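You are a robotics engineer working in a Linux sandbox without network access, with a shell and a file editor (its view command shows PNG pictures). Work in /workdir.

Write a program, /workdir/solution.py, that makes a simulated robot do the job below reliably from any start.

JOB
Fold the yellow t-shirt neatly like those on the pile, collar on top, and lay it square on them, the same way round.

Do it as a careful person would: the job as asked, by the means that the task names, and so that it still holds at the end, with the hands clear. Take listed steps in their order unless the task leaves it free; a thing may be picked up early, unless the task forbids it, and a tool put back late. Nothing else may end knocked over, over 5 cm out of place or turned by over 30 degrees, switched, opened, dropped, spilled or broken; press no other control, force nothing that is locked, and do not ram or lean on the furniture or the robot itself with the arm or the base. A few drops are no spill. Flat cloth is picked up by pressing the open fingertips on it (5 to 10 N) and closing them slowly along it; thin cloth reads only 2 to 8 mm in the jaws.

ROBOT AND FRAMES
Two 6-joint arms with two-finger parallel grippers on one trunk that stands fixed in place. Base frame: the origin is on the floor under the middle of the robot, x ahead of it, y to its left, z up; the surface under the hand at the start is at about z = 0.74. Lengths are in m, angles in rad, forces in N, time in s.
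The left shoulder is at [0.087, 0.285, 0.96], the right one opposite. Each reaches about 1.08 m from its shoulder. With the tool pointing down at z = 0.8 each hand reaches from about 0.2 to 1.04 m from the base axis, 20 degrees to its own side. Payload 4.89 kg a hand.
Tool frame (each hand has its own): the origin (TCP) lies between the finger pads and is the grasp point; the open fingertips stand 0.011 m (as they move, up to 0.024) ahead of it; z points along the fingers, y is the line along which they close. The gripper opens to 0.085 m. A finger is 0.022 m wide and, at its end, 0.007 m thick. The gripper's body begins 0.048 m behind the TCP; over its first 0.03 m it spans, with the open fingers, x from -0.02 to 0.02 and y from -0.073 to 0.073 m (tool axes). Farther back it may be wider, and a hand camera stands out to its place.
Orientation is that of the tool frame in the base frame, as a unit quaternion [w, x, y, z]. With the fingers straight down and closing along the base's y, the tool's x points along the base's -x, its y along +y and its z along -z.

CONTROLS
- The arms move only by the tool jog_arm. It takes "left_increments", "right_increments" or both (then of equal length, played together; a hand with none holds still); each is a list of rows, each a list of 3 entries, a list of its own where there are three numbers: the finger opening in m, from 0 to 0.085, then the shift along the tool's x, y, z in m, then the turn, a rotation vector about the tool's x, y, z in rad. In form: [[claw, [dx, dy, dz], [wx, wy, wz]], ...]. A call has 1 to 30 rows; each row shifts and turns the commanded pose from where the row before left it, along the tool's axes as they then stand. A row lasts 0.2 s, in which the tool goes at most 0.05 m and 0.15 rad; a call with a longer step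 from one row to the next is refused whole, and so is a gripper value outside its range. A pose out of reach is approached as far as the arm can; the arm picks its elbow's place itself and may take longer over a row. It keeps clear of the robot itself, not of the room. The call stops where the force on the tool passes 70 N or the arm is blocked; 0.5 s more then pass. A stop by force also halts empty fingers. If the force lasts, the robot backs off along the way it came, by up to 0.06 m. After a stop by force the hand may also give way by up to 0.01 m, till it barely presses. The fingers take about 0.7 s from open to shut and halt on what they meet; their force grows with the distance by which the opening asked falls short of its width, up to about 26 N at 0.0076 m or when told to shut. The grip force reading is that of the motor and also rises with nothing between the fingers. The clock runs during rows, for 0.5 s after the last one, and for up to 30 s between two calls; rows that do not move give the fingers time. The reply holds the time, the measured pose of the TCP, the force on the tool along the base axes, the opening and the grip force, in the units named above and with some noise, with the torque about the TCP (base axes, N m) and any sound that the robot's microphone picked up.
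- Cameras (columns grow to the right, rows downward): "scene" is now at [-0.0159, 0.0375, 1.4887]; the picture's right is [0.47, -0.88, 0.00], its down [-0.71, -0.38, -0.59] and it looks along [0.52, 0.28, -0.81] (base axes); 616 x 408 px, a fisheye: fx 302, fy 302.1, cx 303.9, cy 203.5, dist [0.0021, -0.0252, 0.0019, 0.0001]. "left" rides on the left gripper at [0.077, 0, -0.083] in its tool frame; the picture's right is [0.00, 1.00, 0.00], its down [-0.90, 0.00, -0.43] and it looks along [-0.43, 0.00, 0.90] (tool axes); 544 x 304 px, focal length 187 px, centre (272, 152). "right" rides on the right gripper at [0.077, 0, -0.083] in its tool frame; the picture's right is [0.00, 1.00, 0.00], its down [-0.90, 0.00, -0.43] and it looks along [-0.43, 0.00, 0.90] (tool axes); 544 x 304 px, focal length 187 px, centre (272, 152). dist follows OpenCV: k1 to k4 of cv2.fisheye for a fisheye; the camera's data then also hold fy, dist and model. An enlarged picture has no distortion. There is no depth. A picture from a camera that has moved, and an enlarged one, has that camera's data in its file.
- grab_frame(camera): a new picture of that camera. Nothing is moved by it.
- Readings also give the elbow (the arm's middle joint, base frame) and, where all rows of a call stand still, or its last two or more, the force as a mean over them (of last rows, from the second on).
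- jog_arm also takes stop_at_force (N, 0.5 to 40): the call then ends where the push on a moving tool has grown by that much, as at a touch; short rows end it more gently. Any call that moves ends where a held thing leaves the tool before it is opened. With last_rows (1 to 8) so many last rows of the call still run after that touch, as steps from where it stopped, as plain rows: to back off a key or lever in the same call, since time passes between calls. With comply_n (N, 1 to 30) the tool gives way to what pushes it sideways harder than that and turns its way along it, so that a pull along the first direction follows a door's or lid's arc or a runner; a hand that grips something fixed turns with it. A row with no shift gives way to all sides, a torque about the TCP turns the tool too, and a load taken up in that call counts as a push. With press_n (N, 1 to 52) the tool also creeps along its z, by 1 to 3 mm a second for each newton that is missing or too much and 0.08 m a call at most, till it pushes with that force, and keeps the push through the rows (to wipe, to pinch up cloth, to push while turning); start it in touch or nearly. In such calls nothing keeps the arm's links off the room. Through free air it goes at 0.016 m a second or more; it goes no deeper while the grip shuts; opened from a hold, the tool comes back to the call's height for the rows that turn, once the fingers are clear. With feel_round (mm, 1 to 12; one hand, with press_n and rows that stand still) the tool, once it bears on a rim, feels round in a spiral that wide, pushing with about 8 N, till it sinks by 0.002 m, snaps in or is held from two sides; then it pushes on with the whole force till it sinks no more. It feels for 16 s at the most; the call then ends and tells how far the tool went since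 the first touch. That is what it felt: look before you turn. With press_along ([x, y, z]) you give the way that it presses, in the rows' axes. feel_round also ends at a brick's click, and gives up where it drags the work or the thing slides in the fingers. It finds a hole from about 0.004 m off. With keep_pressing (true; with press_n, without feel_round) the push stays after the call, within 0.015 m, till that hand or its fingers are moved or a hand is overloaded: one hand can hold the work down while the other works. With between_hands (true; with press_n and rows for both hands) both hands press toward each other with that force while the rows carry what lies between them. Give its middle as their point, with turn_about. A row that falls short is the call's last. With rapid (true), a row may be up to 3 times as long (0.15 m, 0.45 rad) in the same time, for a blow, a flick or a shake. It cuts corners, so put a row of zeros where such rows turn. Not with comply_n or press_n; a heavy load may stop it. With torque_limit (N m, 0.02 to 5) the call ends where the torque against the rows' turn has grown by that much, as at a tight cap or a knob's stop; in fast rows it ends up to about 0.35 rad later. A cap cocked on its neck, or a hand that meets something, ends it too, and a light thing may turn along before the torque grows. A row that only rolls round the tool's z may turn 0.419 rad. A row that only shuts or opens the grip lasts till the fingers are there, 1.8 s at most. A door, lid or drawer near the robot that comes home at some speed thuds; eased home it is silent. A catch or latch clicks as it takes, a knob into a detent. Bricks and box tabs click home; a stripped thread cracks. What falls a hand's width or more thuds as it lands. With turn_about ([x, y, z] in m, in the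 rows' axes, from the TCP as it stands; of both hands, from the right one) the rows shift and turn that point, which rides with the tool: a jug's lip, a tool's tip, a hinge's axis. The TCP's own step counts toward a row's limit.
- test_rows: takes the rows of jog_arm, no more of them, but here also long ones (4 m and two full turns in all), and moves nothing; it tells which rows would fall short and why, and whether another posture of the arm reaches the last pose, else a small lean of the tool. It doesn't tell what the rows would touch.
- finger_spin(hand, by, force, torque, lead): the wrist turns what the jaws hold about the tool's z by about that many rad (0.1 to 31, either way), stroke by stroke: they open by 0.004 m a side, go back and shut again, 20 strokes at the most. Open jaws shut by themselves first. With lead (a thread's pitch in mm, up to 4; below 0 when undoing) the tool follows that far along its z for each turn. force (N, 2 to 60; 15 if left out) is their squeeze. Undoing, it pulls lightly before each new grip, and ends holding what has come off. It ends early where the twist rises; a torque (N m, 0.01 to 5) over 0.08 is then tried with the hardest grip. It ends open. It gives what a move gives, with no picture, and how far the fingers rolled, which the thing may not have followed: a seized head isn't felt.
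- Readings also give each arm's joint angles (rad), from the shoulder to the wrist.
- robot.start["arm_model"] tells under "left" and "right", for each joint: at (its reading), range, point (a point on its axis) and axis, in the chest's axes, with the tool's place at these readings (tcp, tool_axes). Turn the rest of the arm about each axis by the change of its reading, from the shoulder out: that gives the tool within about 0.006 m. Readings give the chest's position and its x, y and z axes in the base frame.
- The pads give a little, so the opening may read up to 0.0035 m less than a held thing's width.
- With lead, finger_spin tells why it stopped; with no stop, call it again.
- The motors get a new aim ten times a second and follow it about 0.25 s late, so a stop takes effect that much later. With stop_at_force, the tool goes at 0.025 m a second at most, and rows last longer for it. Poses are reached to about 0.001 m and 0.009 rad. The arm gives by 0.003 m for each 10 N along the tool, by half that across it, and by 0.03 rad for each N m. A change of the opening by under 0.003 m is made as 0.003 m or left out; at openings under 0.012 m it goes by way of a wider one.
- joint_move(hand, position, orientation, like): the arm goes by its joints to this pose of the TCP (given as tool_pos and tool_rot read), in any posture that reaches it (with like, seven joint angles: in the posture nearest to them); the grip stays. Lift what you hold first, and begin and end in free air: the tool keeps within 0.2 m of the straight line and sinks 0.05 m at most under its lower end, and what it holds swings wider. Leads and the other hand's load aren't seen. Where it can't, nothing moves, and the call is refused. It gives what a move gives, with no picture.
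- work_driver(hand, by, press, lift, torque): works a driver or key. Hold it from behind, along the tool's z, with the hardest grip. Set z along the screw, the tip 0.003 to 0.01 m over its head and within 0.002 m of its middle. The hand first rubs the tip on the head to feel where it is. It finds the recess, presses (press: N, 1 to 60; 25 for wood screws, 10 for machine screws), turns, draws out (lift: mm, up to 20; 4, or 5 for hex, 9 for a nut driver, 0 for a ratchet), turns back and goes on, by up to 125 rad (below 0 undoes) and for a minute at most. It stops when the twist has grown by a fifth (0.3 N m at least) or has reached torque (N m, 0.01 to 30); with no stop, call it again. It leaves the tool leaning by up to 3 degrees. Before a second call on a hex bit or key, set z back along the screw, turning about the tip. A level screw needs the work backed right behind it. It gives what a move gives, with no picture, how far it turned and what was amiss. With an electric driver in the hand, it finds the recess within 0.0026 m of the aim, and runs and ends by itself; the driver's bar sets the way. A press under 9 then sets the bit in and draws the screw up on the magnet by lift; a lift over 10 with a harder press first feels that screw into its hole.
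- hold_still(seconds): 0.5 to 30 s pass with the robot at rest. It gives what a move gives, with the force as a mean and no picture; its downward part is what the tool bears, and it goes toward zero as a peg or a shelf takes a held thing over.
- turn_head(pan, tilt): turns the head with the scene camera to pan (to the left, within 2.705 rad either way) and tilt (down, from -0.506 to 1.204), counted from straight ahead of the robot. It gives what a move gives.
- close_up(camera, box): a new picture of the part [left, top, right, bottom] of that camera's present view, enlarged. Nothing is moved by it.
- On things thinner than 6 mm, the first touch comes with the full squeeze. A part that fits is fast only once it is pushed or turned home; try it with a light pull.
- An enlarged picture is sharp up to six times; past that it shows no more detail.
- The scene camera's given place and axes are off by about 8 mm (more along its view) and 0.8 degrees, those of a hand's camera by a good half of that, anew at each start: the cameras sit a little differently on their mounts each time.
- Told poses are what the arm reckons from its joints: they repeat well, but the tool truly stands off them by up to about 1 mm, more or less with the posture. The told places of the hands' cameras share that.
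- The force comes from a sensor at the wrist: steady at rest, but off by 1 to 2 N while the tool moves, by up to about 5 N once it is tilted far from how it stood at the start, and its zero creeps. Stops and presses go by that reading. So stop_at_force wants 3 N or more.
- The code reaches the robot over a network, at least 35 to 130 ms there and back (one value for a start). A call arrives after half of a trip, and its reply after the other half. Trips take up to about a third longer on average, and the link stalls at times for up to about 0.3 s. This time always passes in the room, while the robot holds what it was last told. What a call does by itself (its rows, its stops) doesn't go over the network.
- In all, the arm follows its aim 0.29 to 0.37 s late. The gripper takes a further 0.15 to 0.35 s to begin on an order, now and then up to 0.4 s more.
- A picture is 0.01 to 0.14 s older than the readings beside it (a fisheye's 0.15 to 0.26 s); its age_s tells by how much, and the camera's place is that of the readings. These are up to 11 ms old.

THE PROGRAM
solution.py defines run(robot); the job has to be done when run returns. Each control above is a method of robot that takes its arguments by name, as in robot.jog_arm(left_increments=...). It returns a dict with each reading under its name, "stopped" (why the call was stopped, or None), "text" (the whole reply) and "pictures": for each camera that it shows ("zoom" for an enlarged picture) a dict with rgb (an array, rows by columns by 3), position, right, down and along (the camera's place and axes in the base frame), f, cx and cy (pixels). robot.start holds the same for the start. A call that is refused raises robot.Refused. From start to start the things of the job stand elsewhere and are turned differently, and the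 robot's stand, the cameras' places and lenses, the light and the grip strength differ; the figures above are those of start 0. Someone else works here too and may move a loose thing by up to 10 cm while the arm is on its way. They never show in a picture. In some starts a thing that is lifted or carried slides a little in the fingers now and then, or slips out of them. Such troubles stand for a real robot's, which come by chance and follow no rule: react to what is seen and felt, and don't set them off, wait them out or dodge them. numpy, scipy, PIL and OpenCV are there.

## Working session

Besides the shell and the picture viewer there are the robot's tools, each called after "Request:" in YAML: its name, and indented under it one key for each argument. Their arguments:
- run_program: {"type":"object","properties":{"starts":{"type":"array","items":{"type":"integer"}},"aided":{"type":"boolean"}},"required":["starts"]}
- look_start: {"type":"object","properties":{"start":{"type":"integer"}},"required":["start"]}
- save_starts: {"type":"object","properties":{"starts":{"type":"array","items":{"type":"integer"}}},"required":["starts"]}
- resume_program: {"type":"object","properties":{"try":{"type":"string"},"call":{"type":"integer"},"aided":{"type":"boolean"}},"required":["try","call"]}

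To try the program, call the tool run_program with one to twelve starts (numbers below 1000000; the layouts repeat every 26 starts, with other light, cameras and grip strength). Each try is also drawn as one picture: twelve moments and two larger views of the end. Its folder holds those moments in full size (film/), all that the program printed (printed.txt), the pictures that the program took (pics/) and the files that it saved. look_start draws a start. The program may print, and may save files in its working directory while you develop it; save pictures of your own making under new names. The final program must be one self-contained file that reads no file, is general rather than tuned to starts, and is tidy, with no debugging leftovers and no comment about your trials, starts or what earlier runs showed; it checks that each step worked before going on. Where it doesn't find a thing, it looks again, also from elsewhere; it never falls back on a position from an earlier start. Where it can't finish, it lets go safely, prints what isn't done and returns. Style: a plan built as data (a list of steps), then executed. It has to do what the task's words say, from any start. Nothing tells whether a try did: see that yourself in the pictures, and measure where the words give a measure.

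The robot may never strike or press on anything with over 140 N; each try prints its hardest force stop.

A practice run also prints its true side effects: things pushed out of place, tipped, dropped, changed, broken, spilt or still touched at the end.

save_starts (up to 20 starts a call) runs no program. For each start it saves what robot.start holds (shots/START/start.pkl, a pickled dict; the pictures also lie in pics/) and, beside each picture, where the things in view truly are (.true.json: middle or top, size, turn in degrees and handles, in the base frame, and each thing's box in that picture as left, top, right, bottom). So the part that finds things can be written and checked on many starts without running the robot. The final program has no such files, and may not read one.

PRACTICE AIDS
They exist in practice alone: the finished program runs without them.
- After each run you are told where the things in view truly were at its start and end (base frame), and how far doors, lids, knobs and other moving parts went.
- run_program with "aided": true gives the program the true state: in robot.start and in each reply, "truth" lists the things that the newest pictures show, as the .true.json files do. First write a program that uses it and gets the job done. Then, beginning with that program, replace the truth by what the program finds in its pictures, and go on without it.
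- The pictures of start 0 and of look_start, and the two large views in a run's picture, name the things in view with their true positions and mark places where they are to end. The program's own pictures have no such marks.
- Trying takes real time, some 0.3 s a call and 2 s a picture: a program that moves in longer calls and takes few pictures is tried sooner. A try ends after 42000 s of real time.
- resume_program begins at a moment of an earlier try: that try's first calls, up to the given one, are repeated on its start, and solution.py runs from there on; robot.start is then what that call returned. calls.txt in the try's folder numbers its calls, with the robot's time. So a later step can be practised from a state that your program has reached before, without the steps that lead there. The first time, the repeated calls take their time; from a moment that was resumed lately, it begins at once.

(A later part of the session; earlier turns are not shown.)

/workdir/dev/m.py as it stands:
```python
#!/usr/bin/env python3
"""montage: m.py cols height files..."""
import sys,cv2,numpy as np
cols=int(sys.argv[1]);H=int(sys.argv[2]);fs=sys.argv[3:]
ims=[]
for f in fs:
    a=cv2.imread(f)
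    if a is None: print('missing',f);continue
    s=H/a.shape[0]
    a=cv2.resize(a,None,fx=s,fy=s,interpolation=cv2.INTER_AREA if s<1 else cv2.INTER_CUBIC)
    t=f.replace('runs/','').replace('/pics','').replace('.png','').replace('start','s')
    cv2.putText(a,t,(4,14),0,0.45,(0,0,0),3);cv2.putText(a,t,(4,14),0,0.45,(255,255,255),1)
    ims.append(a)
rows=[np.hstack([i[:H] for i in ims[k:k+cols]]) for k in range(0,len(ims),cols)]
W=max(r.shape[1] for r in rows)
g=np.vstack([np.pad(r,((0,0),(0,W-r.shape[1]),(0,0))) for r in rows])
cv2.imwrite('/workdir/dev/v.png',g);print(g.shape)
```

Request:
run_program:
  starts: [3,29,55,81,107,133]
  aided: true

```text
start 3: the program ran to its end; ended at 67 s after 40 calls; force stops 0; side effects: none; picture: runs/006_start3/film.png
truly, at the start (base frame, m): yellow t-shirt middle [0.593, 0.069, 0.774], its own corners (two of the hem, then the upper outer ends) [[0.576, 0.036, 0.741], [0.576, 0.096, 0.741], [0.546, 0.158, 0.741], [0.644, 0.026, 0.741]], the middle of its top edge [0.589, 0.1, 0.803], 17% lying open
truly, at the end (base frame, m): yellow t-shirt middle [0.63, 0.271, 0.76], its own corners (two of the hem, then the upper outer ends) [[0.762, 0.308, 0.742], [0.736, 0.351, 0.753], [0.435, 0.323, 0.745], [0.651, 0.229, 0.741]], the middle of its top edge [0.591, 0.334, 0.742], 31% lying open; folded red t-shirt middle [0.545, -0.665, 0.771], turned -89.0 degrees; folded teal t-shirt middle [0.555, -0.661, 0.75], turned -91.0 degrees
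26, 0.865]], 'neck': [0.547, -0.056, 1.107], 'lies_open': 0.1}
[ 412.3] pic right
   TRUTH {'centre': [0.611, -0.098, 1.044], 'top_z': 1.26, 'own_corners': [[0.591, -0.074, 0.817], [0.661, -0.053, 0.969], [0.592, -0.051, 1.222], [0.595, -0.129, 0.864]], 'neck': [0.548, -0.058, 1.106], 'lies_open': 0.1}
[ 479.8] t=49.5 above stop=None l:[0.6008, -0.0689, 1.2576] F[-0.3, 0.1, -0.5] w0.0048 r:[0.6012, -0.0862, 0.7809] F[-0.4, 0.4, 0.9] w0.04
[ 504.2] t=50.5 down stop=None l:[0.6008, -0.0691, 1.2574] F[-0.4, 0.3, -0.5] w0.0048 r:[0.6017, -0.0851, 0.7639] F[-0.3, -0.3, 1.0] w0.04
[ 543.3] t=52.3 close stop=None l:[0.6007, -0.0691, 1.2576] F[-0.2, 0.2, -0.7] w0.0048 r:[0.6015, -0.0852, 0.7641] F[-2.5, -0.2, 6.3] w0.0
[ 551.2] pic right
   TRUTH {'centre': [0.625, -0.071, 1.045], 'top_z': 1.26, 'own_corners': [[0.617, -0.017, 0.82], [0.707, -0.091, 0.981], [0.592, -0.051, 1.222], [0.623, -0.048, 0.866]], 'neck': [0.549, -0.044, 1.109], 'lies_open': 0.11}
[ 620.7] t=55.4 lift2 stop=None l:[0.7209, 0.2707, 1.1506] F[-0.3, -0.1, -0.5] w0.0048 r:[0.7185, -0.2099, 1.1499] F[-0.1, 0.6, -0.1] w0.0
[ 640.5] t=56.5  stop=None l:[0.7196, 0.285, 1.1503] F[0.1, -0.8, -0.2] w0.0048 r:[0.7195, -0.2245, 1.1491] F[-0.5, 0.4, 0.7] w0.0
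[ 656.5] t=57.5  stop=None l:[0.7196, 0.3005, 1.1499] F[-0.3, -0.9, -0.4] w0.0048 r:[0.7203, -0.2401, 1.1506] F[-0.7, 0.2, 0.0] w0.0
[ 673.5] t=58.5  stop=None l:[0.7198, 0.3108, 1.1496] F[0.0, -0.6, -0.2] w0.0048 r:[0.7202, -0.2512, 1.1508] F[-0.3, 0.3, 0.4] w0.0
[ 676.5] pic scene
   TRUTH {'centre': [0.718, 0.271, 0.921], 'top_z': 1.151, 'own_corners': [[0.764, 0.307, 0.742], [0.765, 0.306, 0.82], [0.707, 0.331, 1.111], [0.655, 0.238, 0.747]], 'neck': [0.719, 0.336, 0.981], 'lies_open': 0.11}
[ 681.3] zoom scene
[ 747.5] t=64.0 lay stop=None l:[0.4503, 0.3514, 0.9807] F[0.2, -0.6, -0.3] w0.0396 r:[0.4501, -0.2906, 0.9788] F[-0.6, 0.4, 0.3] w0.04
[ 752.7] t=67.2  stop=None l:[0.619, 0.0385, 1.1487] F[0.1, -0.4, -0.7] w0.0852 r:[0.4995, -0.5002, 1.1002] F[-0.5, -0.1, 0.7] w0.04
[ 754.0] pic scene
   TRUTH {'centre': [0.63, 0.271, 0.76], 'top_z': 0.823, 'own_corners': [[0.762, 0.308, 0.742], [0.736, 0.351, 0.753], [0.435, 0.323, 0.745], [0.651, 0.229, 0.741]], 'neck': [0.591, 0.334, 0.742], 'lies_open': 0.31}
[ 754.5] pic left
   TRUTH {'centre': [0.63, 0.271, 0.76], 'top_z': 0.823, 'own_corners': [[0.762, 0.308, 0.742], [0.736, 0.351, 0.753], [0.435, 0.323, 0.745], [0.651, 0.229, 0.741]], 'neck': [0.591, 0.334, 0.742], 'lies_open': 0.31}
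23:38:40

start 29: the program ran to its end; ended at 47 s after 23 calls; force stops 0; side effects: none; picture: runs/006_start29/film.png
truly, at the start (base frame, m): yellow t-shirt middle [0.593, 0.069, 0.774], its own corners (two of the hem, then the upper outer ends) [[0.576, 0.036, 0.741], [0.576, 0.096, 0.741], [0.546, 0.158, 0.741], [0.644, 0.026, 0.741]], the middle of its top edge [0.589, 0.1, 0.803], 17% lying open
truly, at the end (base frame, m): yellow t-shirt middle [0.622, 0.279, 0.76], its own corners (two of the hem, then the upper outer ends) [[0.658, 0.231, 0.741], [0.675, 0.347, 0.742], [0.421, 0.304, 0.753], [0.659, 0.259, 0.747]], the middle of its top edge [0.576, 0.342, 0.742], 30% lying open; folded red t-shirt middle [0.545, -0.665, 0.771], turned -89.0 degrees; folded teal t-shirt middle [0.555, -0.661, 0.75], turned -91.0 degrees
TRUTH {'centre': [0.603, -0.101, 1.037], 'top_z': 1.254, 'own_corners': [[0.602, -0.086, 0.815], [0.697, -0.092, 0.976], [0.598, -0.056, 1.229], [0.565, -0.116, 0.853]], 'neck': [0.553, -0.041, 1.098], 'lies_open': 0.11}
[ 415.1] pic right
   TRUTH {'centre': [0.603, -0.1, 1.037], 'top_z': 1.254, 'own_corners': [[0.601, -0.083, 0.815], [0.698, -0.083, 0.976], [0.598, -0.056, 1.229], [0.563, -0.112, 0.853]], 'neck': [0.554, -0.039, 1.098], 'lies_open': 0.11}
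[ 475.4] t=25.5 above stop=None l:[0.6006, -0.0716, 1.2534] F[-0.1, 0.1, -0.3] w0.0068 r:[0.6019, -0.0986, 0.7807] F[0.0, 0.1, 0.4] w0.04
[ 655.4] t=33.3 close stop=None l:[0.6006, -0.0717, 1.2534] F[0.1, 0.1, -0.3] w0.0068 r:[0.6038, -0.0982, 0.7651] F[0.3, 0.0, -0.5] w0.0
[ 657.9] pic right
   TRUTH {'centre': [0.607, -0.06, 1.04], 'top_z': 1.254, 'own_corners': [[0.617, -0.018, 0.818], [0.694, -0.098, 0.977], [0.598, -0.056, 1.229], [0.579, -0.037, 0.863]], 'neck': [0.539, -0.027, 1.113], 'lies_open': 0.1}
[ 713.6] t=36.1 lift2 stop=None l:[0.7202, 0.2723, 1.1494] F[-0.1, 0.0, -0.5] w0.0068 r:[0.7184, -0.211, 1.1508] F[0.5, 0.4, -0.2] w0.0
[ 727.8] t=37.0  stop=None l:[0.72, 0.286, 1.1501] F[-0.1, 0.8, 0.2] w0.0068 r:[0.7201, -0.227, 1.1494] F[0.6, 0.2, -0.1] w0.0
[ 741.9] t=37.9  stop=None l:[0.72, 0.3029, 1.1498] F[0.1, -0.2, -0.6] w0.0068 r:[0.7201, -0.2414, 1.1504] F[0.5, 0.5, 0.2] w0.0
[ 754.3] t=38.8  stop=None l:[0.7202, 0.3123, 1.1505] F[-0.5, 0.1, -0.5] w0.0068 r:[0.7202, -0.2527, 1.1501] F[0.0, -0.2, -0.4] w0.0
[ 756.7] pic scene
   TRUTH {'centre': [0.718, 0.279, 0.931], 'top_z': 1.15, 'own_corners': [[0.656, 0.235, 0.742], [0.686, 0.337, 0.862], [0.717, 0.328, 1.126], [0.655, 0.263, 0.755]], 'neck': [0.684, 0.34, 0.988], 'lies_open': 0.11}
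[ 758.9] zoom scene
[ 826.2] t=43.8 lay stop=None l:[0.4493, 0.3516, 0.9786] F[0.1, 0.4, 0.1] w0.04 r:[0.4496, -0.2923, 0.9796] F[0.5, 0.1, -1.0] w0.04
[ 861.9] t=47.1  stop=None l:[0.6209, 0.0393, 1.1497] F[-1.0, 0.1, 0.4] w0.0852 r:[0.5002, -0.4998, 1.1004] F[0.2, -0.2, -0.7] w0.04
[ 864.3] pic scene
   TRUTH {'centre': [0.622, 0.279, 0.76], 'top_z': 0.801, 'own_corners': [[0.658, 0.231, 0.741], [0.675, 0.347, 0.742], [0.421, 0.304, 0.753], [0.659, 0.259, 0.747]], 'neck': [0.576, 0.342, 0.742], 'lies_open': 0.3}
[ 865.5] pic left
   TRUTH {'centre': [0.622, 0.279, 0.76], 'top_z': 0.801, 'own_corners': [[0.658, 0.231, 0.741], [0.675, 0.347, 0.742], [0.421, 0.304, 0.753], [0.659, 0.259, 0.747]], 'neck': [0.576, 0.342, 0.742], 'lies_open': 0.3}
23:40:31

start 55: the program ran to its end; ended at 41 s after 23 calls; force stops 0; side effects: none; picture: runs/006_start55/film.png
truly, at the start (base frame, m): yellow t-shirt middle [0.593, 0.069, 0.774], its own corners (two of the hem, then the upper outer ends) [[0.576, 0.036, 0.741], [0.576, 0.096, 0.741], [0.546, 0.158, 0.741], [0.644, 0.026, 0.741]], the middle of its top edge [0.589, 0.1, 0.803], 17% lying open
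truly, at the end (base frame, m): yellow t-shirt middle [0.627, 0.286, 0.757], its own corners (two of the hem, then the upper outer ends) [[0.683, 0.165, 0.742], [0.742, 0.305, 0.767], [0.422, 0.331, 0.758], [0.622, 0.242, 0.741]], the middle of its top edge [0.591, 0.359, 0.755], 32% lying open; folded red t-shirt middle [0.545, -0.665, 0.771], turned -89.0 degrees; folded teal t-shirt middle [0.555, -0.661, 0.75], turned -91.0 degrees
 TRUTH {'centre': [0.606, -0.097, 1.029], 'top_z': 1.243, 'own_corners': [[0.607, -0.106, 0.81], [0.635, -0.009, 0.971], [0.597, -0.055, 1.223], [0.563, -0.141, 0.843]], 'neck': [0.551, -0.056, 1.08], 'lies_open': 0.11}
[ 369.0] pic right
   TRUTH {'centre': [0.606, -0.101, 1.029], 'top_z': 1.243, 'own_corners': [[0.608, -0.115, 0.81], [0.637, -0.015, 0.969], [0.597, -0.055, 1.223], [0.566, -0.146, 0.844]], 'neck': [0.554, -0.057, 1.079], 'lies_open': 0.11}
[ 439.2] t=22.9 above stop=None l:[0.6, -0.0718, 1.2548] F[0.4, -0.6, -1.0] w0.0047 r:[0.6053, -0.0999, 0.7826] F[0.3, -0.7, 0.7] w0.0302
[ 510.3] t=25.9 close stop=None l:[0.6, -0.0718, 1.2548] F[0.1, -0.5, -0.7] w0.0047 r:[0.6055, -0.1003, 0.7647] F[0.4, 0.0, 0.2] w0.0
[ 515.1] pic right
   TRUTH {'centre': [0.613, -0.07, 1.005], 'top_z': 1.243, 'own_corners': [[0.673, -0.061, 0.773], [0.642, -0.02, 0.919], [0.597, -0.055, 1.223], [0.58, -0.062, 0.832]], 'neck': [0.523, -0.088, 1.078], 'lies_open': 0.11}
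[ 571.4] t=28.9 lift2 stop=None l:[0.7225, 0.275, 1.15] F[0.2, -0.5, -1.5] w0.0047 r:[0.7198, -0.216, 1.1503] F[0.2, 0.5, -0.1] w0.0
[ 591.1] t=29.8  stop=None l:[0.7192, 0.2897, 1.1499] F[0.7, -0.1, -0.7] w0.0047 r:[0.72, -0.2294, 1.1498] F[0.2, 0.0, 0.3] w0.0
[ 608.8] t=30.8  stop=None l:[0.7205, 0.3046, 1.15] F[0.8, -0.6, -1.1] w0.0047 r:[0.72, -0.2449, 1.1499] F[0.5, 0.1, 0.1] w0.0
[ 625.4] t=31.8  stop=None l:[0.7203, 0.3147, 1.1498] F[-0.2, -0.7, -0.5] w0.0047 r:[0.72, -0.2552, 1.1507] F[0.6, 0.4, -0.2] w0.0
[ 629.2] pic scene
   TRUTH {'centre': [0.711, 0.277, 0.901], 'top_z': 1.138, 'own_corners': [[0.685, 0.165, 0.742], [0.782, 0.293, 0.81], [0.717, 0.331, 1.118], [0.628, 0.239, 0.744]], 'neck': [0.682, 0.343, 0.966], 'lies_open': 0.15}
[ 633.1] zoom scene
[ 708.0] t=37.0 lay stop=None l:[0.4486, 0.357, 0.9801] F[-0.1, -0.6, -0.6] w0.0396 r:[0.4497, -0.2956, 0.9797] F[0.4, 0.2, -0.1] w0.04
[ 713.3] t=40.3  stop=None l:[0.6203, 0.0383, 1.1485] F[-2.6, 0.2, 1.0] w0.0853 r:[0.5004, -0.4997, 1.0998] F[0.4, -0.1, 0.5] w0.04
[ 714.9] pic scene
   TRUTH {'centre': [0.627, 0.286, 0.757], 'top_z': 0.803, 'own_corners': [[0.683, 0.165, 0.742], [0.742, 0.305, 0.767], [0.422, 0.331, 0.758], [0.622, 0.242, 0.741]], 'neck': [0.591, 0.359, 0.755], 'lies_open': 0.32}
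[ 715.8] pic left
   TRUTH {'centre': [0.627, 0.286, 0.757], 'top_z': 0.803, 'own_corners': [[0.683, 0.165, 0.742], [0.742, 0.305, 0.767], [0.422, 0.331, 0.758], [0.622, 0.242, 0.741]], 'neck': [0.591, 0.359, 0.755], 'lies_open': 0.32}
23:38:00

start 81: the program ran to its end; ended at 39 s after 23 calls; force stops 0; side effects: none; picture: runs/006_start81/film.png
truly, at the start (base frame, m): yellow t-shirt middle [0.593, 0.069, 0.774], its own corners (two of the hem, then the upper outer ends) [[0.576, 0.037, 0.741], [0.576, 0.096, 0.741], [0.546, 0.158, 0.741], [0.644, 0.027, 0.741]], the middle of its top edge [0.589, 0.1, 0.803], 17% lying open
truly, at the end (base frame, m): yellow t-shirt middle [0.624, 0.265, 0.757], its own corners (two of the hem, then the upper outer ends) [[0.68, 0.238, 0.742], [0.724, 0.361, 0.752], [0.403, 0.302, 0.749], [0.694, 0.243, 0.744]], the middle of its top edge [0.587, 0.297, 0.746], 33% lying open; folded red t-shirt middle [0.545, -0.664, 0.771], turned -89.0 degrees; folded teal t-shirt middle [0.555, -0.66, 0.75], turned -91.0 degrees
entre': [0.609, -0.099, 1.046], 'top_z': 1.267, 'own_corners': [[0.587, -0.088, 0.822], [0.68, -0.061, 0.976], [0.611, -0.05, 1.223], [0.583, -0.125, 0.864]], 'neck': [0.545, -0.057, 1.108], 'lies_open': 0.11}
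[ 335.8] pic right
   TRUTH {'centre': [0.608, -0.097, 1.046], 'top_z': 1.267, 'own_corners': [[0.584, -0.085, 0.822], [0.677, -0.057, 0.975], [0.611, -0.05, 1.223], [0.58, -0.123, 0.864]], 'neck': [0.545, -0.055, 1.108], 'lies_open': 0.1}
[ 397.4] t=21.7 above stop=None l:[0.6005, -0.0682, 1.2565] F[0.0, 0.4, -0.8] w0.0052 r:[0.5954, -0.0922, 0.7791] F[0.4, 0.9, 0.2] w0.0505
[ 490.9] t=25.1 close stop=None l:[0.6003, -0.0683, 1.2566] F[-0.3, 0.3, -0.8] w0.0052 r:[0.5976, -0.0921, 0.7675] F[-0.5, 0.6, -0.6] w0.0
[ 493.6] pic right
   TRUTH {'centre': [0.621, -0.073, 1.047], 'top_z': 1.267, 'own_corners': [[0.622, -0.02, 0.823], [0.698, -0.093, 0.982], [0.611, -0.05, 1.223], [0.609, -0.037, 0.864]], 'neck': [0.536, -0.061, 1.11], 'lies_open': 0.1}
[ 555.8] t=27.9 lift2 stop=None l:[0.7203, 0.2683, 1.1514] F[0.3, -0.3, 0.1] w0.0052 r:[0.7191, -0.2085, 1.1498] F[-0.4, 0.1, -0.8] w0.0
[ 578.9] t=28.9  stop=None l:[0.7207, 0.2826, 1.1496] F[-0.3, -0.8, -0.5] w0.0052 r:[0.7201, -0.2236, 1.1499] F[0.1, 1.2, 0.2] w0.0
[ 600.4] t=29.9  stop=None l:[0.7195, 0.2989, 1.1503] F[0.1, -0.2, -0.1] w0.0052 r:[0.7201, -0.2383, 1.1503] F[-0.1, 0.6, 0.1] w0.0
[ 619.9] t=30.8  stop=None l:[0.7206, 0.3087, 1.1503] F[0.1, 0.1, -0.3] w0.0052 r:[0.7203, -0.2487, 1.1503] F[-0.2, 0.9, -0.9] w0.0
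[ 622.8] pic scene
   TRUTH {'centre': [0.73, 0.28, 0.939], 'top_z': 1.16, 'own_corners': [[0.691, 0.237, 0.742], [0.764, 0.351, 0.867], [0.731, 0.327, 1.116], [0.702, 0.24, 0.754]], 'neck': [0.664, 0.317, 0.999], 'lies_open': 0.11}
[ 625.2] zoom scene
[ 708.8] t=35.9 lay stop=None l:[0.4496, 0.3488, 0.9788] F[0.0, -0.6, -0.5] w0.04 r:[0.4502, -0.2884, 0.9794] F[0.0, 0.5, -0.3] w0.04
[ 713.4] t=39.1  stop=None l:[0.6198, 0.0389, 1.1485] F[-0.6, 0.6, 0.6] w0.0847 r:[0.4998, -0.4999, 1.0993] F[-0.2, 0.7, -0.5] w0.04
[ 715.2] pic scene
   TRUTH {'centre': [0.624, 0.265, 0.757], 'top_z': 0.789, 'own_corners': [[0.68, 0.238, 0.742], [0.724, 0.361, 0.752], [0.403, 0.302, 0.749], [0.694, 0.243, 0.744]], 'neck': [0.587, 0.297, 0.746], 'lies_open': 0.33}
[ 715.7] pic left
   TRUTH {'centre': [0.624, 0.265, 0.757], 'top_z': 0.789, 'own_corners': [[0.68, 0.238, 0.742], [0.724, 0.361, 0.752], [0.403, 0.302, 0.749], [0.694, 0.243, 0.744]], 'neck': [0.587, 0.297, 0.746], 'lies_open': 0.33}
23:37:59

start 107: the program ran to its end; ended at 39 s after 25 calls; force stops 0; side effects: none; picture: runs/006_start107/film.png
truly, at the start (base frame, m): yellow t-shirt middle [0.593, 0.069, 0.774], its own corners (two of the hem, then the upper outer ends) [[0.576, 0.037, 0.741], [0.576, 0.096, 0.741], [0.546, 0.158, 0.741], [0.644, 0.027, 0.741]], the middle of its top edge [0.589, 0.1, 0.803], 17% lying open
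truly, at the end (base frame, m): yellow t-shirt middle [0.629, 0.279, 0.758], its own corners (two of the hem, then the upper outer ends) [[0.708, 0.219, 0.742], [0.683, 0.327, 0.741], [0.444, 0.318, 0.755], [0.692, 0.227, 0.741]], the middle of its top edge [0.585, 0.342, 0.742], 30% lying open; folded red t-shirt middle [0.545, -0.664, 0.771], turned -89.0 degrees; folded teal t-shirt middle [0.555, -0.66, 0.75], turned -91.0 degrees
.848]], 'neck': [0.543, -0.052, 1.089], 'lies_open': 0.1}
[ 317.8] pic right
   TRUTH {'centre': [0.606, -0.094, 1.034], 'top_z': 1.243, 'own_corners': [[0.61, -0.097, 0.816], [0.58, -0.079, 0.965], [0.599, -0.053, 1.224], [0.569, -0.117, 0.847]], 'neck': [0.543, -0.05, 1.09], 'lies_open': 0.1}
[ 390.1] t=21.3 above stop=None l:[0.6019, -0.0699, 1.2544] F[0.3, -0.4, -1.5] w0.0053 r:[0.598, -0.0888, 0.7816] F[0.0, 0.0, 0.4] w0.0295
[ 412.0] t=22.2 down stop=None l:[0.6016, -0.0697, 1.2543] F[0.0, -0.2, -1.7] w0.0053 r:[0.5981, -0.0878, 0.7655] F[0.1, -0.3, 0.2] w0.0295
[ 470.9] t=24.6 close stop=None l:[0.6015, -0.0697, 1.2543] F[-0.2, -0.4, -1.5] w0.0053 r:[0.5982, -0.0879, 0.7635] F[-0.9, -1.2, 5.4] w0.0
[ 474.0] pic right
   TRUTH {'centre': [0.63, -0.064, 1.032], 'top_z': 1.243, 'own_corners': [[0.658, -0.059, 0.813], [0.596, -0.03, 0.963], [0.599, -0.053, 1.224], [0.621, -0.039, 0.842]], 'neck': [0.543, -0.056, 1.083], 'lies_open': 0.11}
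[ 537.0] t=27.4 lift2 stop=None l:[0.7204, 0.2729, 1.1511] F[-0.1, -0.7, -0.8] w0.0053 r:[0.7212, -0.2127, 1.1472] F[-0.3, -0.2, -0.2] w0.0
[ 555.1] t=28.3  stop=None l:[0.7195, 0.2862, 1.1504] F[0.4, -0.9, -0.9] w0.0053 r:[0.7198, -0.2263, 1.1501] F[0.3, 0.0, -0.2] w0.0
[ 574.5] t=29.2  stop=None l:[0.7205, 0.3019, 1.1501] F[0.2, -0.5, -0.9] w0.0053 r:[0.7199, -0.2421, 1.1499] F[0.1, -0.1, 0.1] w0.0
[ 594.0] t=30.2  stop=None l:[0.7195, 0.3122, 1.1501] F[-0.5, -0.6, -1.2] w0.0053 r:[0.7203, -0.2526, 1.1498] F[0.0, -0.1, -0.1] w0.0
[ 597.5] pic scene
   TRUTH {'centre': [0.726, 0.28, 0.925], 'top_z': 1.139, 'own_corners': [[0.708, 0.22, 0.742], [0.687, 0.305, 0.856], [0.717, 0.329, 1.12], [0.691, 0.226, 0.744]], 'neck': [0.66, 0.32, 0.976], 'lies_open': 0.1}
[ 600.4] zoom scene
[ 691.9] t=35.4 lay stop=None l:[0.4502, 0.3531, 0.98] F[-0.1, -0.6, -1.0] w0.0401 r:[0.4493, -0.2918, 0.9801] F[0.3, -0.4, -0.7] w0.0401
[ 699.0] t=38.5  stop=None l:[0.6196, 0.0389, 1.1496] F[-0.8, -0.5, -1.3] w0.0852 r:[0.5011, -0.5006, 1.0995] F[-0.6, 0.1, -0.3] w0.0401
[ 700.2] pic scene
   TRUTH {'centre': [0.629, 0.279, 0.758], 'top_z': 0.805, 'own_corners': [[0.708, 0.219, 0.742], [0.683, 0.327, 0.741], [0.444, 0.318, 0.755], [0.692, 0.227, 0.741]], 'neck': [0.585, 0.342, 0.742], 'lies_open': 0.3}
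[ 700.8] pic left
   TRUTH {'centre': [0.629, 0.279, 0.758], 'top_z': 0.805, 'own_corners': [[0.708, 0.219, 0.742], [0.683, 0.327, 0.741], [0.444, 0.318, 0.755], [0.692, 0.227, 0.741]], 'neck': [0.585, 0.342, 0.742], 'lies_open': 0.3}
23:37:43

start 133: the program ran to its end; ended at 36 s after 23 calls; force stops 0; side effects: none; picture: runs/006_start133/film.png
truly, at the start (base frame, m): yellow t-shirt middle [0.593, 0.069, 0.774], its own corners (two of the hem, then the upper outer ends) [[0.576, 0.036, 0.741], [0.576, 0.096, 0.741], [0.546, 0.158, 0.741], [0.644, 0.026, 0.741]], the middle of its top edge [0.589, 0.1, 0.803], 17% lying open
truly, at the end (base frame, m): yellow t-shirt middle [0.616, 0.269, 0.757], its own corners (two of the hem, then the upper outer ends) [[0.677, 0.239, 0.742], [0.701, 0.345, 0.757], [0.448, 0.314, 0.756], [0.658, 0.26, 0.741]], the middle of its top edge [0.563, 0.326, 0.742], 33% lying open; folded red t-shirt middle [0.545, -0.665, 0.771], turned -89.0 degrees; folded teal t-shirt middle [0.555, -0.661, 0.75], turned -91.0 degrees
RUTH {'centre': [0.603, -0.103, 1.044], 'top_z': 1.256, 'own_corners': [[0.595, -0.081, 0.823], [0.642, -0.049, 0.975], [0.597, -0.054, 1.226], [0.567, -0.115, 0.859]], 'neck': [0.559, -0.041, 1.103], 'lies_open': 0.1}
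[ 209.3] pic right
   TRUTH {'centre': [0.602, -0.101, 1.043], 'top_z': 1.256, 'own_corners': [[0.594, -0.076, 0.823], [0.641, -0.046, 0.975], [0.597, -0.053, 1.226], [0.566, -0.111, 0.859]], 'neck': [0.559, -0.039, 1.104], 'lies_open': 0.1}
[ 265.4] t=16.8 above stop=None l:[0.6002, -0.0726, 1.254] F[-0.1, -0.3, -0.5] w0.006 r:[0.5985, -0.0904, 0.7815] F[0.2, -0.4, 0.7] w0.04
[ 341.7] t=20.1 close stop=None l:[0.6002, -0.0726, 1.254] F[-0.2, -0.3, -0.4] w0.006 r:[0.598, -0.0903, 0.7644] F[0.4, 0.3, 0.6] w0.0
[ 344.3] pic right
   TRUTH {'centre': [0.62, -0.076, 1.046], 'top_z': 1.256, 'own_corners': [[0.616, -0.019, 0.826], [0.686, -0.143, 0.987], [0.597, -0.054, 1.225], [0.6, -0.036, 0.86]], 'neck': [0.535, -0.057, 1.108], 'lies_open': 0.1}
[ 422.7] t=23.7 lift2 stop=None l:[0.7222, 0.2669, 1.1505] F[-0.5, -0.3, -0.5] w0.006 r:[0.7205, -0.207, 1.1504] F[0.6, 0.6, 0.4] w0.0
[ 459.7] t=25.4  stop=None l:[0.7203, 0.2832, 1.1498] F[-0.6, -0.7, -1.0] w0.006 r:[0.7201, -0.2218, 1.1499] F[-0.6, -0.1, 0.5] w0.0
[ 479.2] t=26.2  stop=None l:[0.7191, 0.2972, 1.151] F[-0.4, -1.1, -0.4] w0.006 r:[0.7202, -0.2378, 1.1501] F[0.4, 0.7, 1.0] w0.0
[ 497.9] t=27.0  stop=None l:[0.7204, 0.3078, 1.1493] F[-0.6, -0.9, -0.8] w0.006 r:[0.7192, -0.2476, 1.1504] F[0.3, 0.3, 1.0] w0.0
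[ 500.9] pic scene
   TRUTH {'centre': [0.723, 0.276, 0.937], 'top_z': 1.151, 'own_corners': [[0.68, 0.235, 0.742], [0.728, 0.345, 0.869], [0.717, 0.326, 1.121], [0.662, 0.26, 0.749]], 'neck': [0.688, 0.338, 0.994], 'lies_open': 0.11}
[ 504.1] zoom scene
[ 602.8] t=32.2 lay stop=None l:[0.4506, 0.3484, 0.9794] F[-0.4, -0.6, -0.3] w0.04 r:[0.4509, -0.2886, 0.9798] F[0.4, -0.3, 0.4] w0.04
[ 610.2] t=35.4  stop=None l:[0.6195, 0.0376, 1.1486] F[0.2, -0.6, 0.3] w0.0852 r:[0.5014, -0.5001, 1.1] F[-0.3, 0.1, 0.3] w0.04
[ 611.6] pic scene
   TRUTH {'centre': [0.616, 0.269, 0.757], 'top_z': 0.798, 'own_corners': [[0.677, 0.239, 0.742], [0.701, 0.345, 0.757], [0.448, 0.314, 0.756], [0.658, 0.26, 0.741]], 'neck': [0.563, 0.326, 0.742], 'lies_open': 0.33}
[ 612.2] pic left
   TRUTH {'centre': [0.616, 0.269, 0.757], 'top_z': 0.798, 'own_corners': [[0.677, 0.239, 0.742], [0.701, 0.345, 0.757], [0.448, 0.314, 0.756], [0.658, 0.26, 0.741]], 'neck': [0.563, 0.326, 0.742], 'lies_open': 0.33}
23:36:18
```

```bash
cd /workdir; grep -v TRUTH runs/006_start3/printed.txt | cut -c1-260 | head -28; for s in 29 55 133; do grep -E "drag|close|lift " runs/006_start$s/printed.txt | cut -c1-260; done;  python3 dev/m.py 4 420 runs/006_start{3,29,55}/pics/*zoom.png runs/006_start{3,55}/pics/0[2-9]*left.png
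```

```text
23:26:05 press 0.04 0
[   6.2] t=3.6  stop=None l:[0.5951, 0.1943, 1.0088] F[0.2, -0.3, -0.1] w0.0852 r:[0.5492, -0.3002, 0.7751] F[0.3, 0.3, 0.5] w0.0852
[  13.3] t=7.1 touch 0.085 stop=stopped in row 15 (right hand): the force on the tool changed by as much as was asked; the commanded pose now lies on the row's line, as far along as the tool got l:[0.5951, 0.1943, 1.0088] F[0.3, 0.0, 0.0] w0.0852 r:[0.5495, -0
[  16.8] t=8.2  stop=None l:[0.5951, 0.1943, 1.0088] F[0.3, -0.1, -0.2] w0.0852 r:[0.5495, -0.2998, 0.751] F[-0.2, 0.7, 0.8] w0.0852
[  20.4] t=9.8  stop=None l:[0.5951, 0.1944, 1.0088] F[0.1, -0.2, 0.2] w0.0852 r:[0.5502, -0.2996, 0.7752] F[0.2, 0.9, 0.0] w0.0604
[  26.4] t=12.5 touch 0.06 stop=stopped in row 10 (right hand): the force on the tool changed by as much as was asked; the commanded pose now lies on the row's line, as far along as the tool got l:[0.5951, 0.1943, 1.0088] F[0.1, 0.0, 0.2] w0.0852 r:[0.55, -0.2
[  30.1] t=13.6  stop=None l:[0.5951, 0.1943, 1.0088] F[0.1, -0.2, 0.1] w0.0852 r:[0.5501, -0.2996, 0.7591] F[-0.5, 0.1, 1.0] w0.0604
[  34.5] t=15.2  stop=None l:[0.5951, 0.1943, 1.0088] F[0.0, 0.2, 0.1] w0.0852 r:[0.55, -0.3007, 0.7749] F[-0.1, 0.7, 0.1] w0.0404
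[  40.5] t=17.6 touch 0.04 stop=stopped in row 9 (right hand): the force on the tool changed by as much as was asked; the commanded pose now lies on the row's line, as far along as the tool got l:[0.5951, 0.1943, 1.0088] F[-0.3, 0.3, 0.2] w0.0852 r:[0.55, -0.3
[  44.3] t=18.7  stop=None l:[0.5951, 0.1943, 1.0088] F[0.0, -0.1, -0.1] w0.0852 r:[0.55, -0.3006, 0.7625] F[-0.4, 0.2, 0.2] w0.0404
[  48.8] t=20.3  stop=None l:[0.5951, 0.1943, 1.0088] F[0.0, -0.2, 0.0] w0.0852 r:[0.5498, -0.2996, 0.7751] F[0.0, 0.2, -0.2] w0.0204
[  56.2] t=22.5 touch 0.02 stop=stopped in row 8 (right hand): the force on the tool changed by as much as was asked; the commanded pose now lies on the row's line, as far along as the tool got l:[0.5951, 0.1943, 1.0088] F[-0.2, 0.0, 0.1] w0.0852 r:[0.5496, -0
[  59.5] t=23.6  stop=None l:[0.5951, 0.1943, 1.0088] F[-0.3, -0.3, 0.1] w0.0852 r:[0.5496, -0.2994, 0.7642] F[-0.3, 0.5, 0.6] w0.0204
[  66.6] t=25.2  stop=None l:[0.5951, 0.1943, 1.0088] F[-0.1, 0.3, -0.1] w0.0852 r:[0.5506, -0.3004, 0.7753] F[0.1, 0.5, -0.1] w0.0
[  75.1] t=27.4 touch 0.0 stop=stopped in row 8 (right hand): the force on the tool changed by as much as was asked; the commanded pose now lies on the row's line, as far along as the tool got l:[0.5951, 0.1943, 1.0088] F[-0.1, -0.2, 0.1] w0.0852 r:[0.5505, -0
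[  79.1] t=28.6  stop=None l:[0.5951, 0.1943, 1.0088] F[-0.2, 0.4, 0.2] w0.0852 r:[0.5506, -0.3003, 0.7639] F[-0.2, 0.4, 1.0] w0.0
[  88.7] t=31.7  stop=None l:[0.551, 0.1479, 0.95] F[0.2, 0.4, 0.7] w0.0404 r:[0.5495, -0.3501, 1.0004] F[-0.2, 0.6, 0.0] w0.04
[ 101.9] t=33.5 above stop=None l:[0.5527, 0.1476, 0.7809] F[0.3, 0.0, 0.8] w0.0404 r:[0.5497, -0.3497, 1.0005] F[-0.1, 0.5, 0.3] w0.04
[ 141.8] t=35.5 down stop=None l:[0.552, 0.1469, 0.7679] F[1.4, 0.6, 5.4] w0.0416 r:[0.5496, -0.3497, 1.0005] F[-0.2, 0.5, 0.4] w0.04
[ 290.8] t=41.4 close stop=None l:[0.5521, 0.1465, 0.7701] F[-1.0, -1.2, 5.8] w0.0064 r:[0.5495, -0.3498, 1.0005] F[-0.3, 0.5, 0.1] w0.04
[ 377.4] t=45.3 lift stop=None l:[0.6006, -0.066, 1.2585] F[-0.1, 0.1, -0.4] w0.0048 r:[0.5496, -0.3498, 1.0006] F[-0.7, 0.2, 0.9] w0.04
[ 381.6] pic scene
[ 385.6] zoom scene
lowest 0 0.5410000000000001
[ 405.1] t=46.5 drag stop=None l:[0.6007, -0.0691, 1.2574] F[0.2, 0.3, -0.4] w0.0048 r:[0.5497, -0.3497, 1.0004] F[-0.9, -0.1, 0.5] w0.04
[ 408.5] pic scene
[ 412.3] pic right
[ 479.8] t=49.5 above stop=None l:[0.6008, -0.0689, 1.2576] F[-0.3, 0.1, -0.5] w0.0048 r:[0.6012, -0.0862, 0.7809] F[-0.4, 0.4, 0.9] w0.04
[ 299.2] t=18.2 close stop=None l:[0.5526, 0.1472, 0.7696] F[0.1, -0.5, 9.5] w0.0072 r:[0.5497, -0.3498, 0.9998] F[0.6, -0.3, 0.1] w0.04
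[ 387.4] t=21.9 lift stop=None l:[0.601, -0.0697, 1.2538] F[0.1, 0.7, -0.9] w0.0068 r:[0.5503, -0.3502, 0.9993] F[0.8, -0.2, 0.2] w0.04
[ 410.8] t=22.9 drag stop=None l:[0.6006, -0.0717, 1.2533] F[0.1, 0.7, -0.2] w0.0068 r:[0.5502, -0.3498, 0.9995] F[0.4, 0.0, 0.3] w0.04
[ 655.4] t=33.3 close stop=None l:[0.6006, -0.0717, 1.2534] F[0.1, 0.1, -0.3] w0.0068 r:[0.6038, -0.0982, 0.7651] F[0.3, 0.0, -0.5] w0.0
[ 240.7] t=13.9 close stop=None l:[0.5524, 0.1461, 0.7698] F[-1.9, -1.5, 10.2] w0.0072 r:[0.5498, -0.3503, 1.0001] F[0.7, -0.1, 0.3] w0.0403
[ 334.5] t=17.9 lift stop=None l:[0.6008, -0.0691, 1.2554] F[0.3, -0.3, -0.7] w0.0061 r:[0.5499, -0.3505, 1.0] F[0.3, -0.3, 0.3] w0.0403
[ 361.7] t=19.2 drag stop=None l:[0.5998, -0.072, 1.255] F[0.0, 0.1, -0.8] w0.0061 r:[0.55, -0.3503, 1.0] F[0.6, -0.3, 0.5] w0.0403
[ 510.3] t=25.9 close stop=None l:[0.6, -0.0718, 1.2548] F[0.1, -0.5, -0.7] w0.0047 r:[0.6055, -0.1003, 0.7647] F[0.4, 0.0, 0.2] w0.0
[ 100.6] t=9.3 close stop=None l:[0.5524, 0.1462, 0.7692] F[-0.7, -1.7, 10.1] w0.0065 r:[0.5495, -0.3502, 0.9998] F[0.2, 0.4, 0.6] w0.04
[ 181.8] t=13.1 lift stop=None l:[0.6007, -0.0691, 1.2546] F[-0.5, -0.3, -0.7] w0.006 r:[0.5497, -0.3501, 0.9997] F[-0.3, 0.3, 0.4] w0.04
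[ 204.9] t=14.0 drag stop=None l:[0.6004, -0.0718, 1.2547] F[-0.2, -0.3, -0.4] w0.006 r:[0.5497, -0.3502, 0.9997] F[-0.7, 0.4, 0.0] w0.04
[ 341.7] t=20.1 close stop=None l:[0.6002, -0.0726, 1.254] F[-0.2, -0.3, -0.4] w0.006 r:[0.598, -0.0903, 0.7644] F[0.4, 0.3, 0.6] w0.0
(840, 2344, 3)
```

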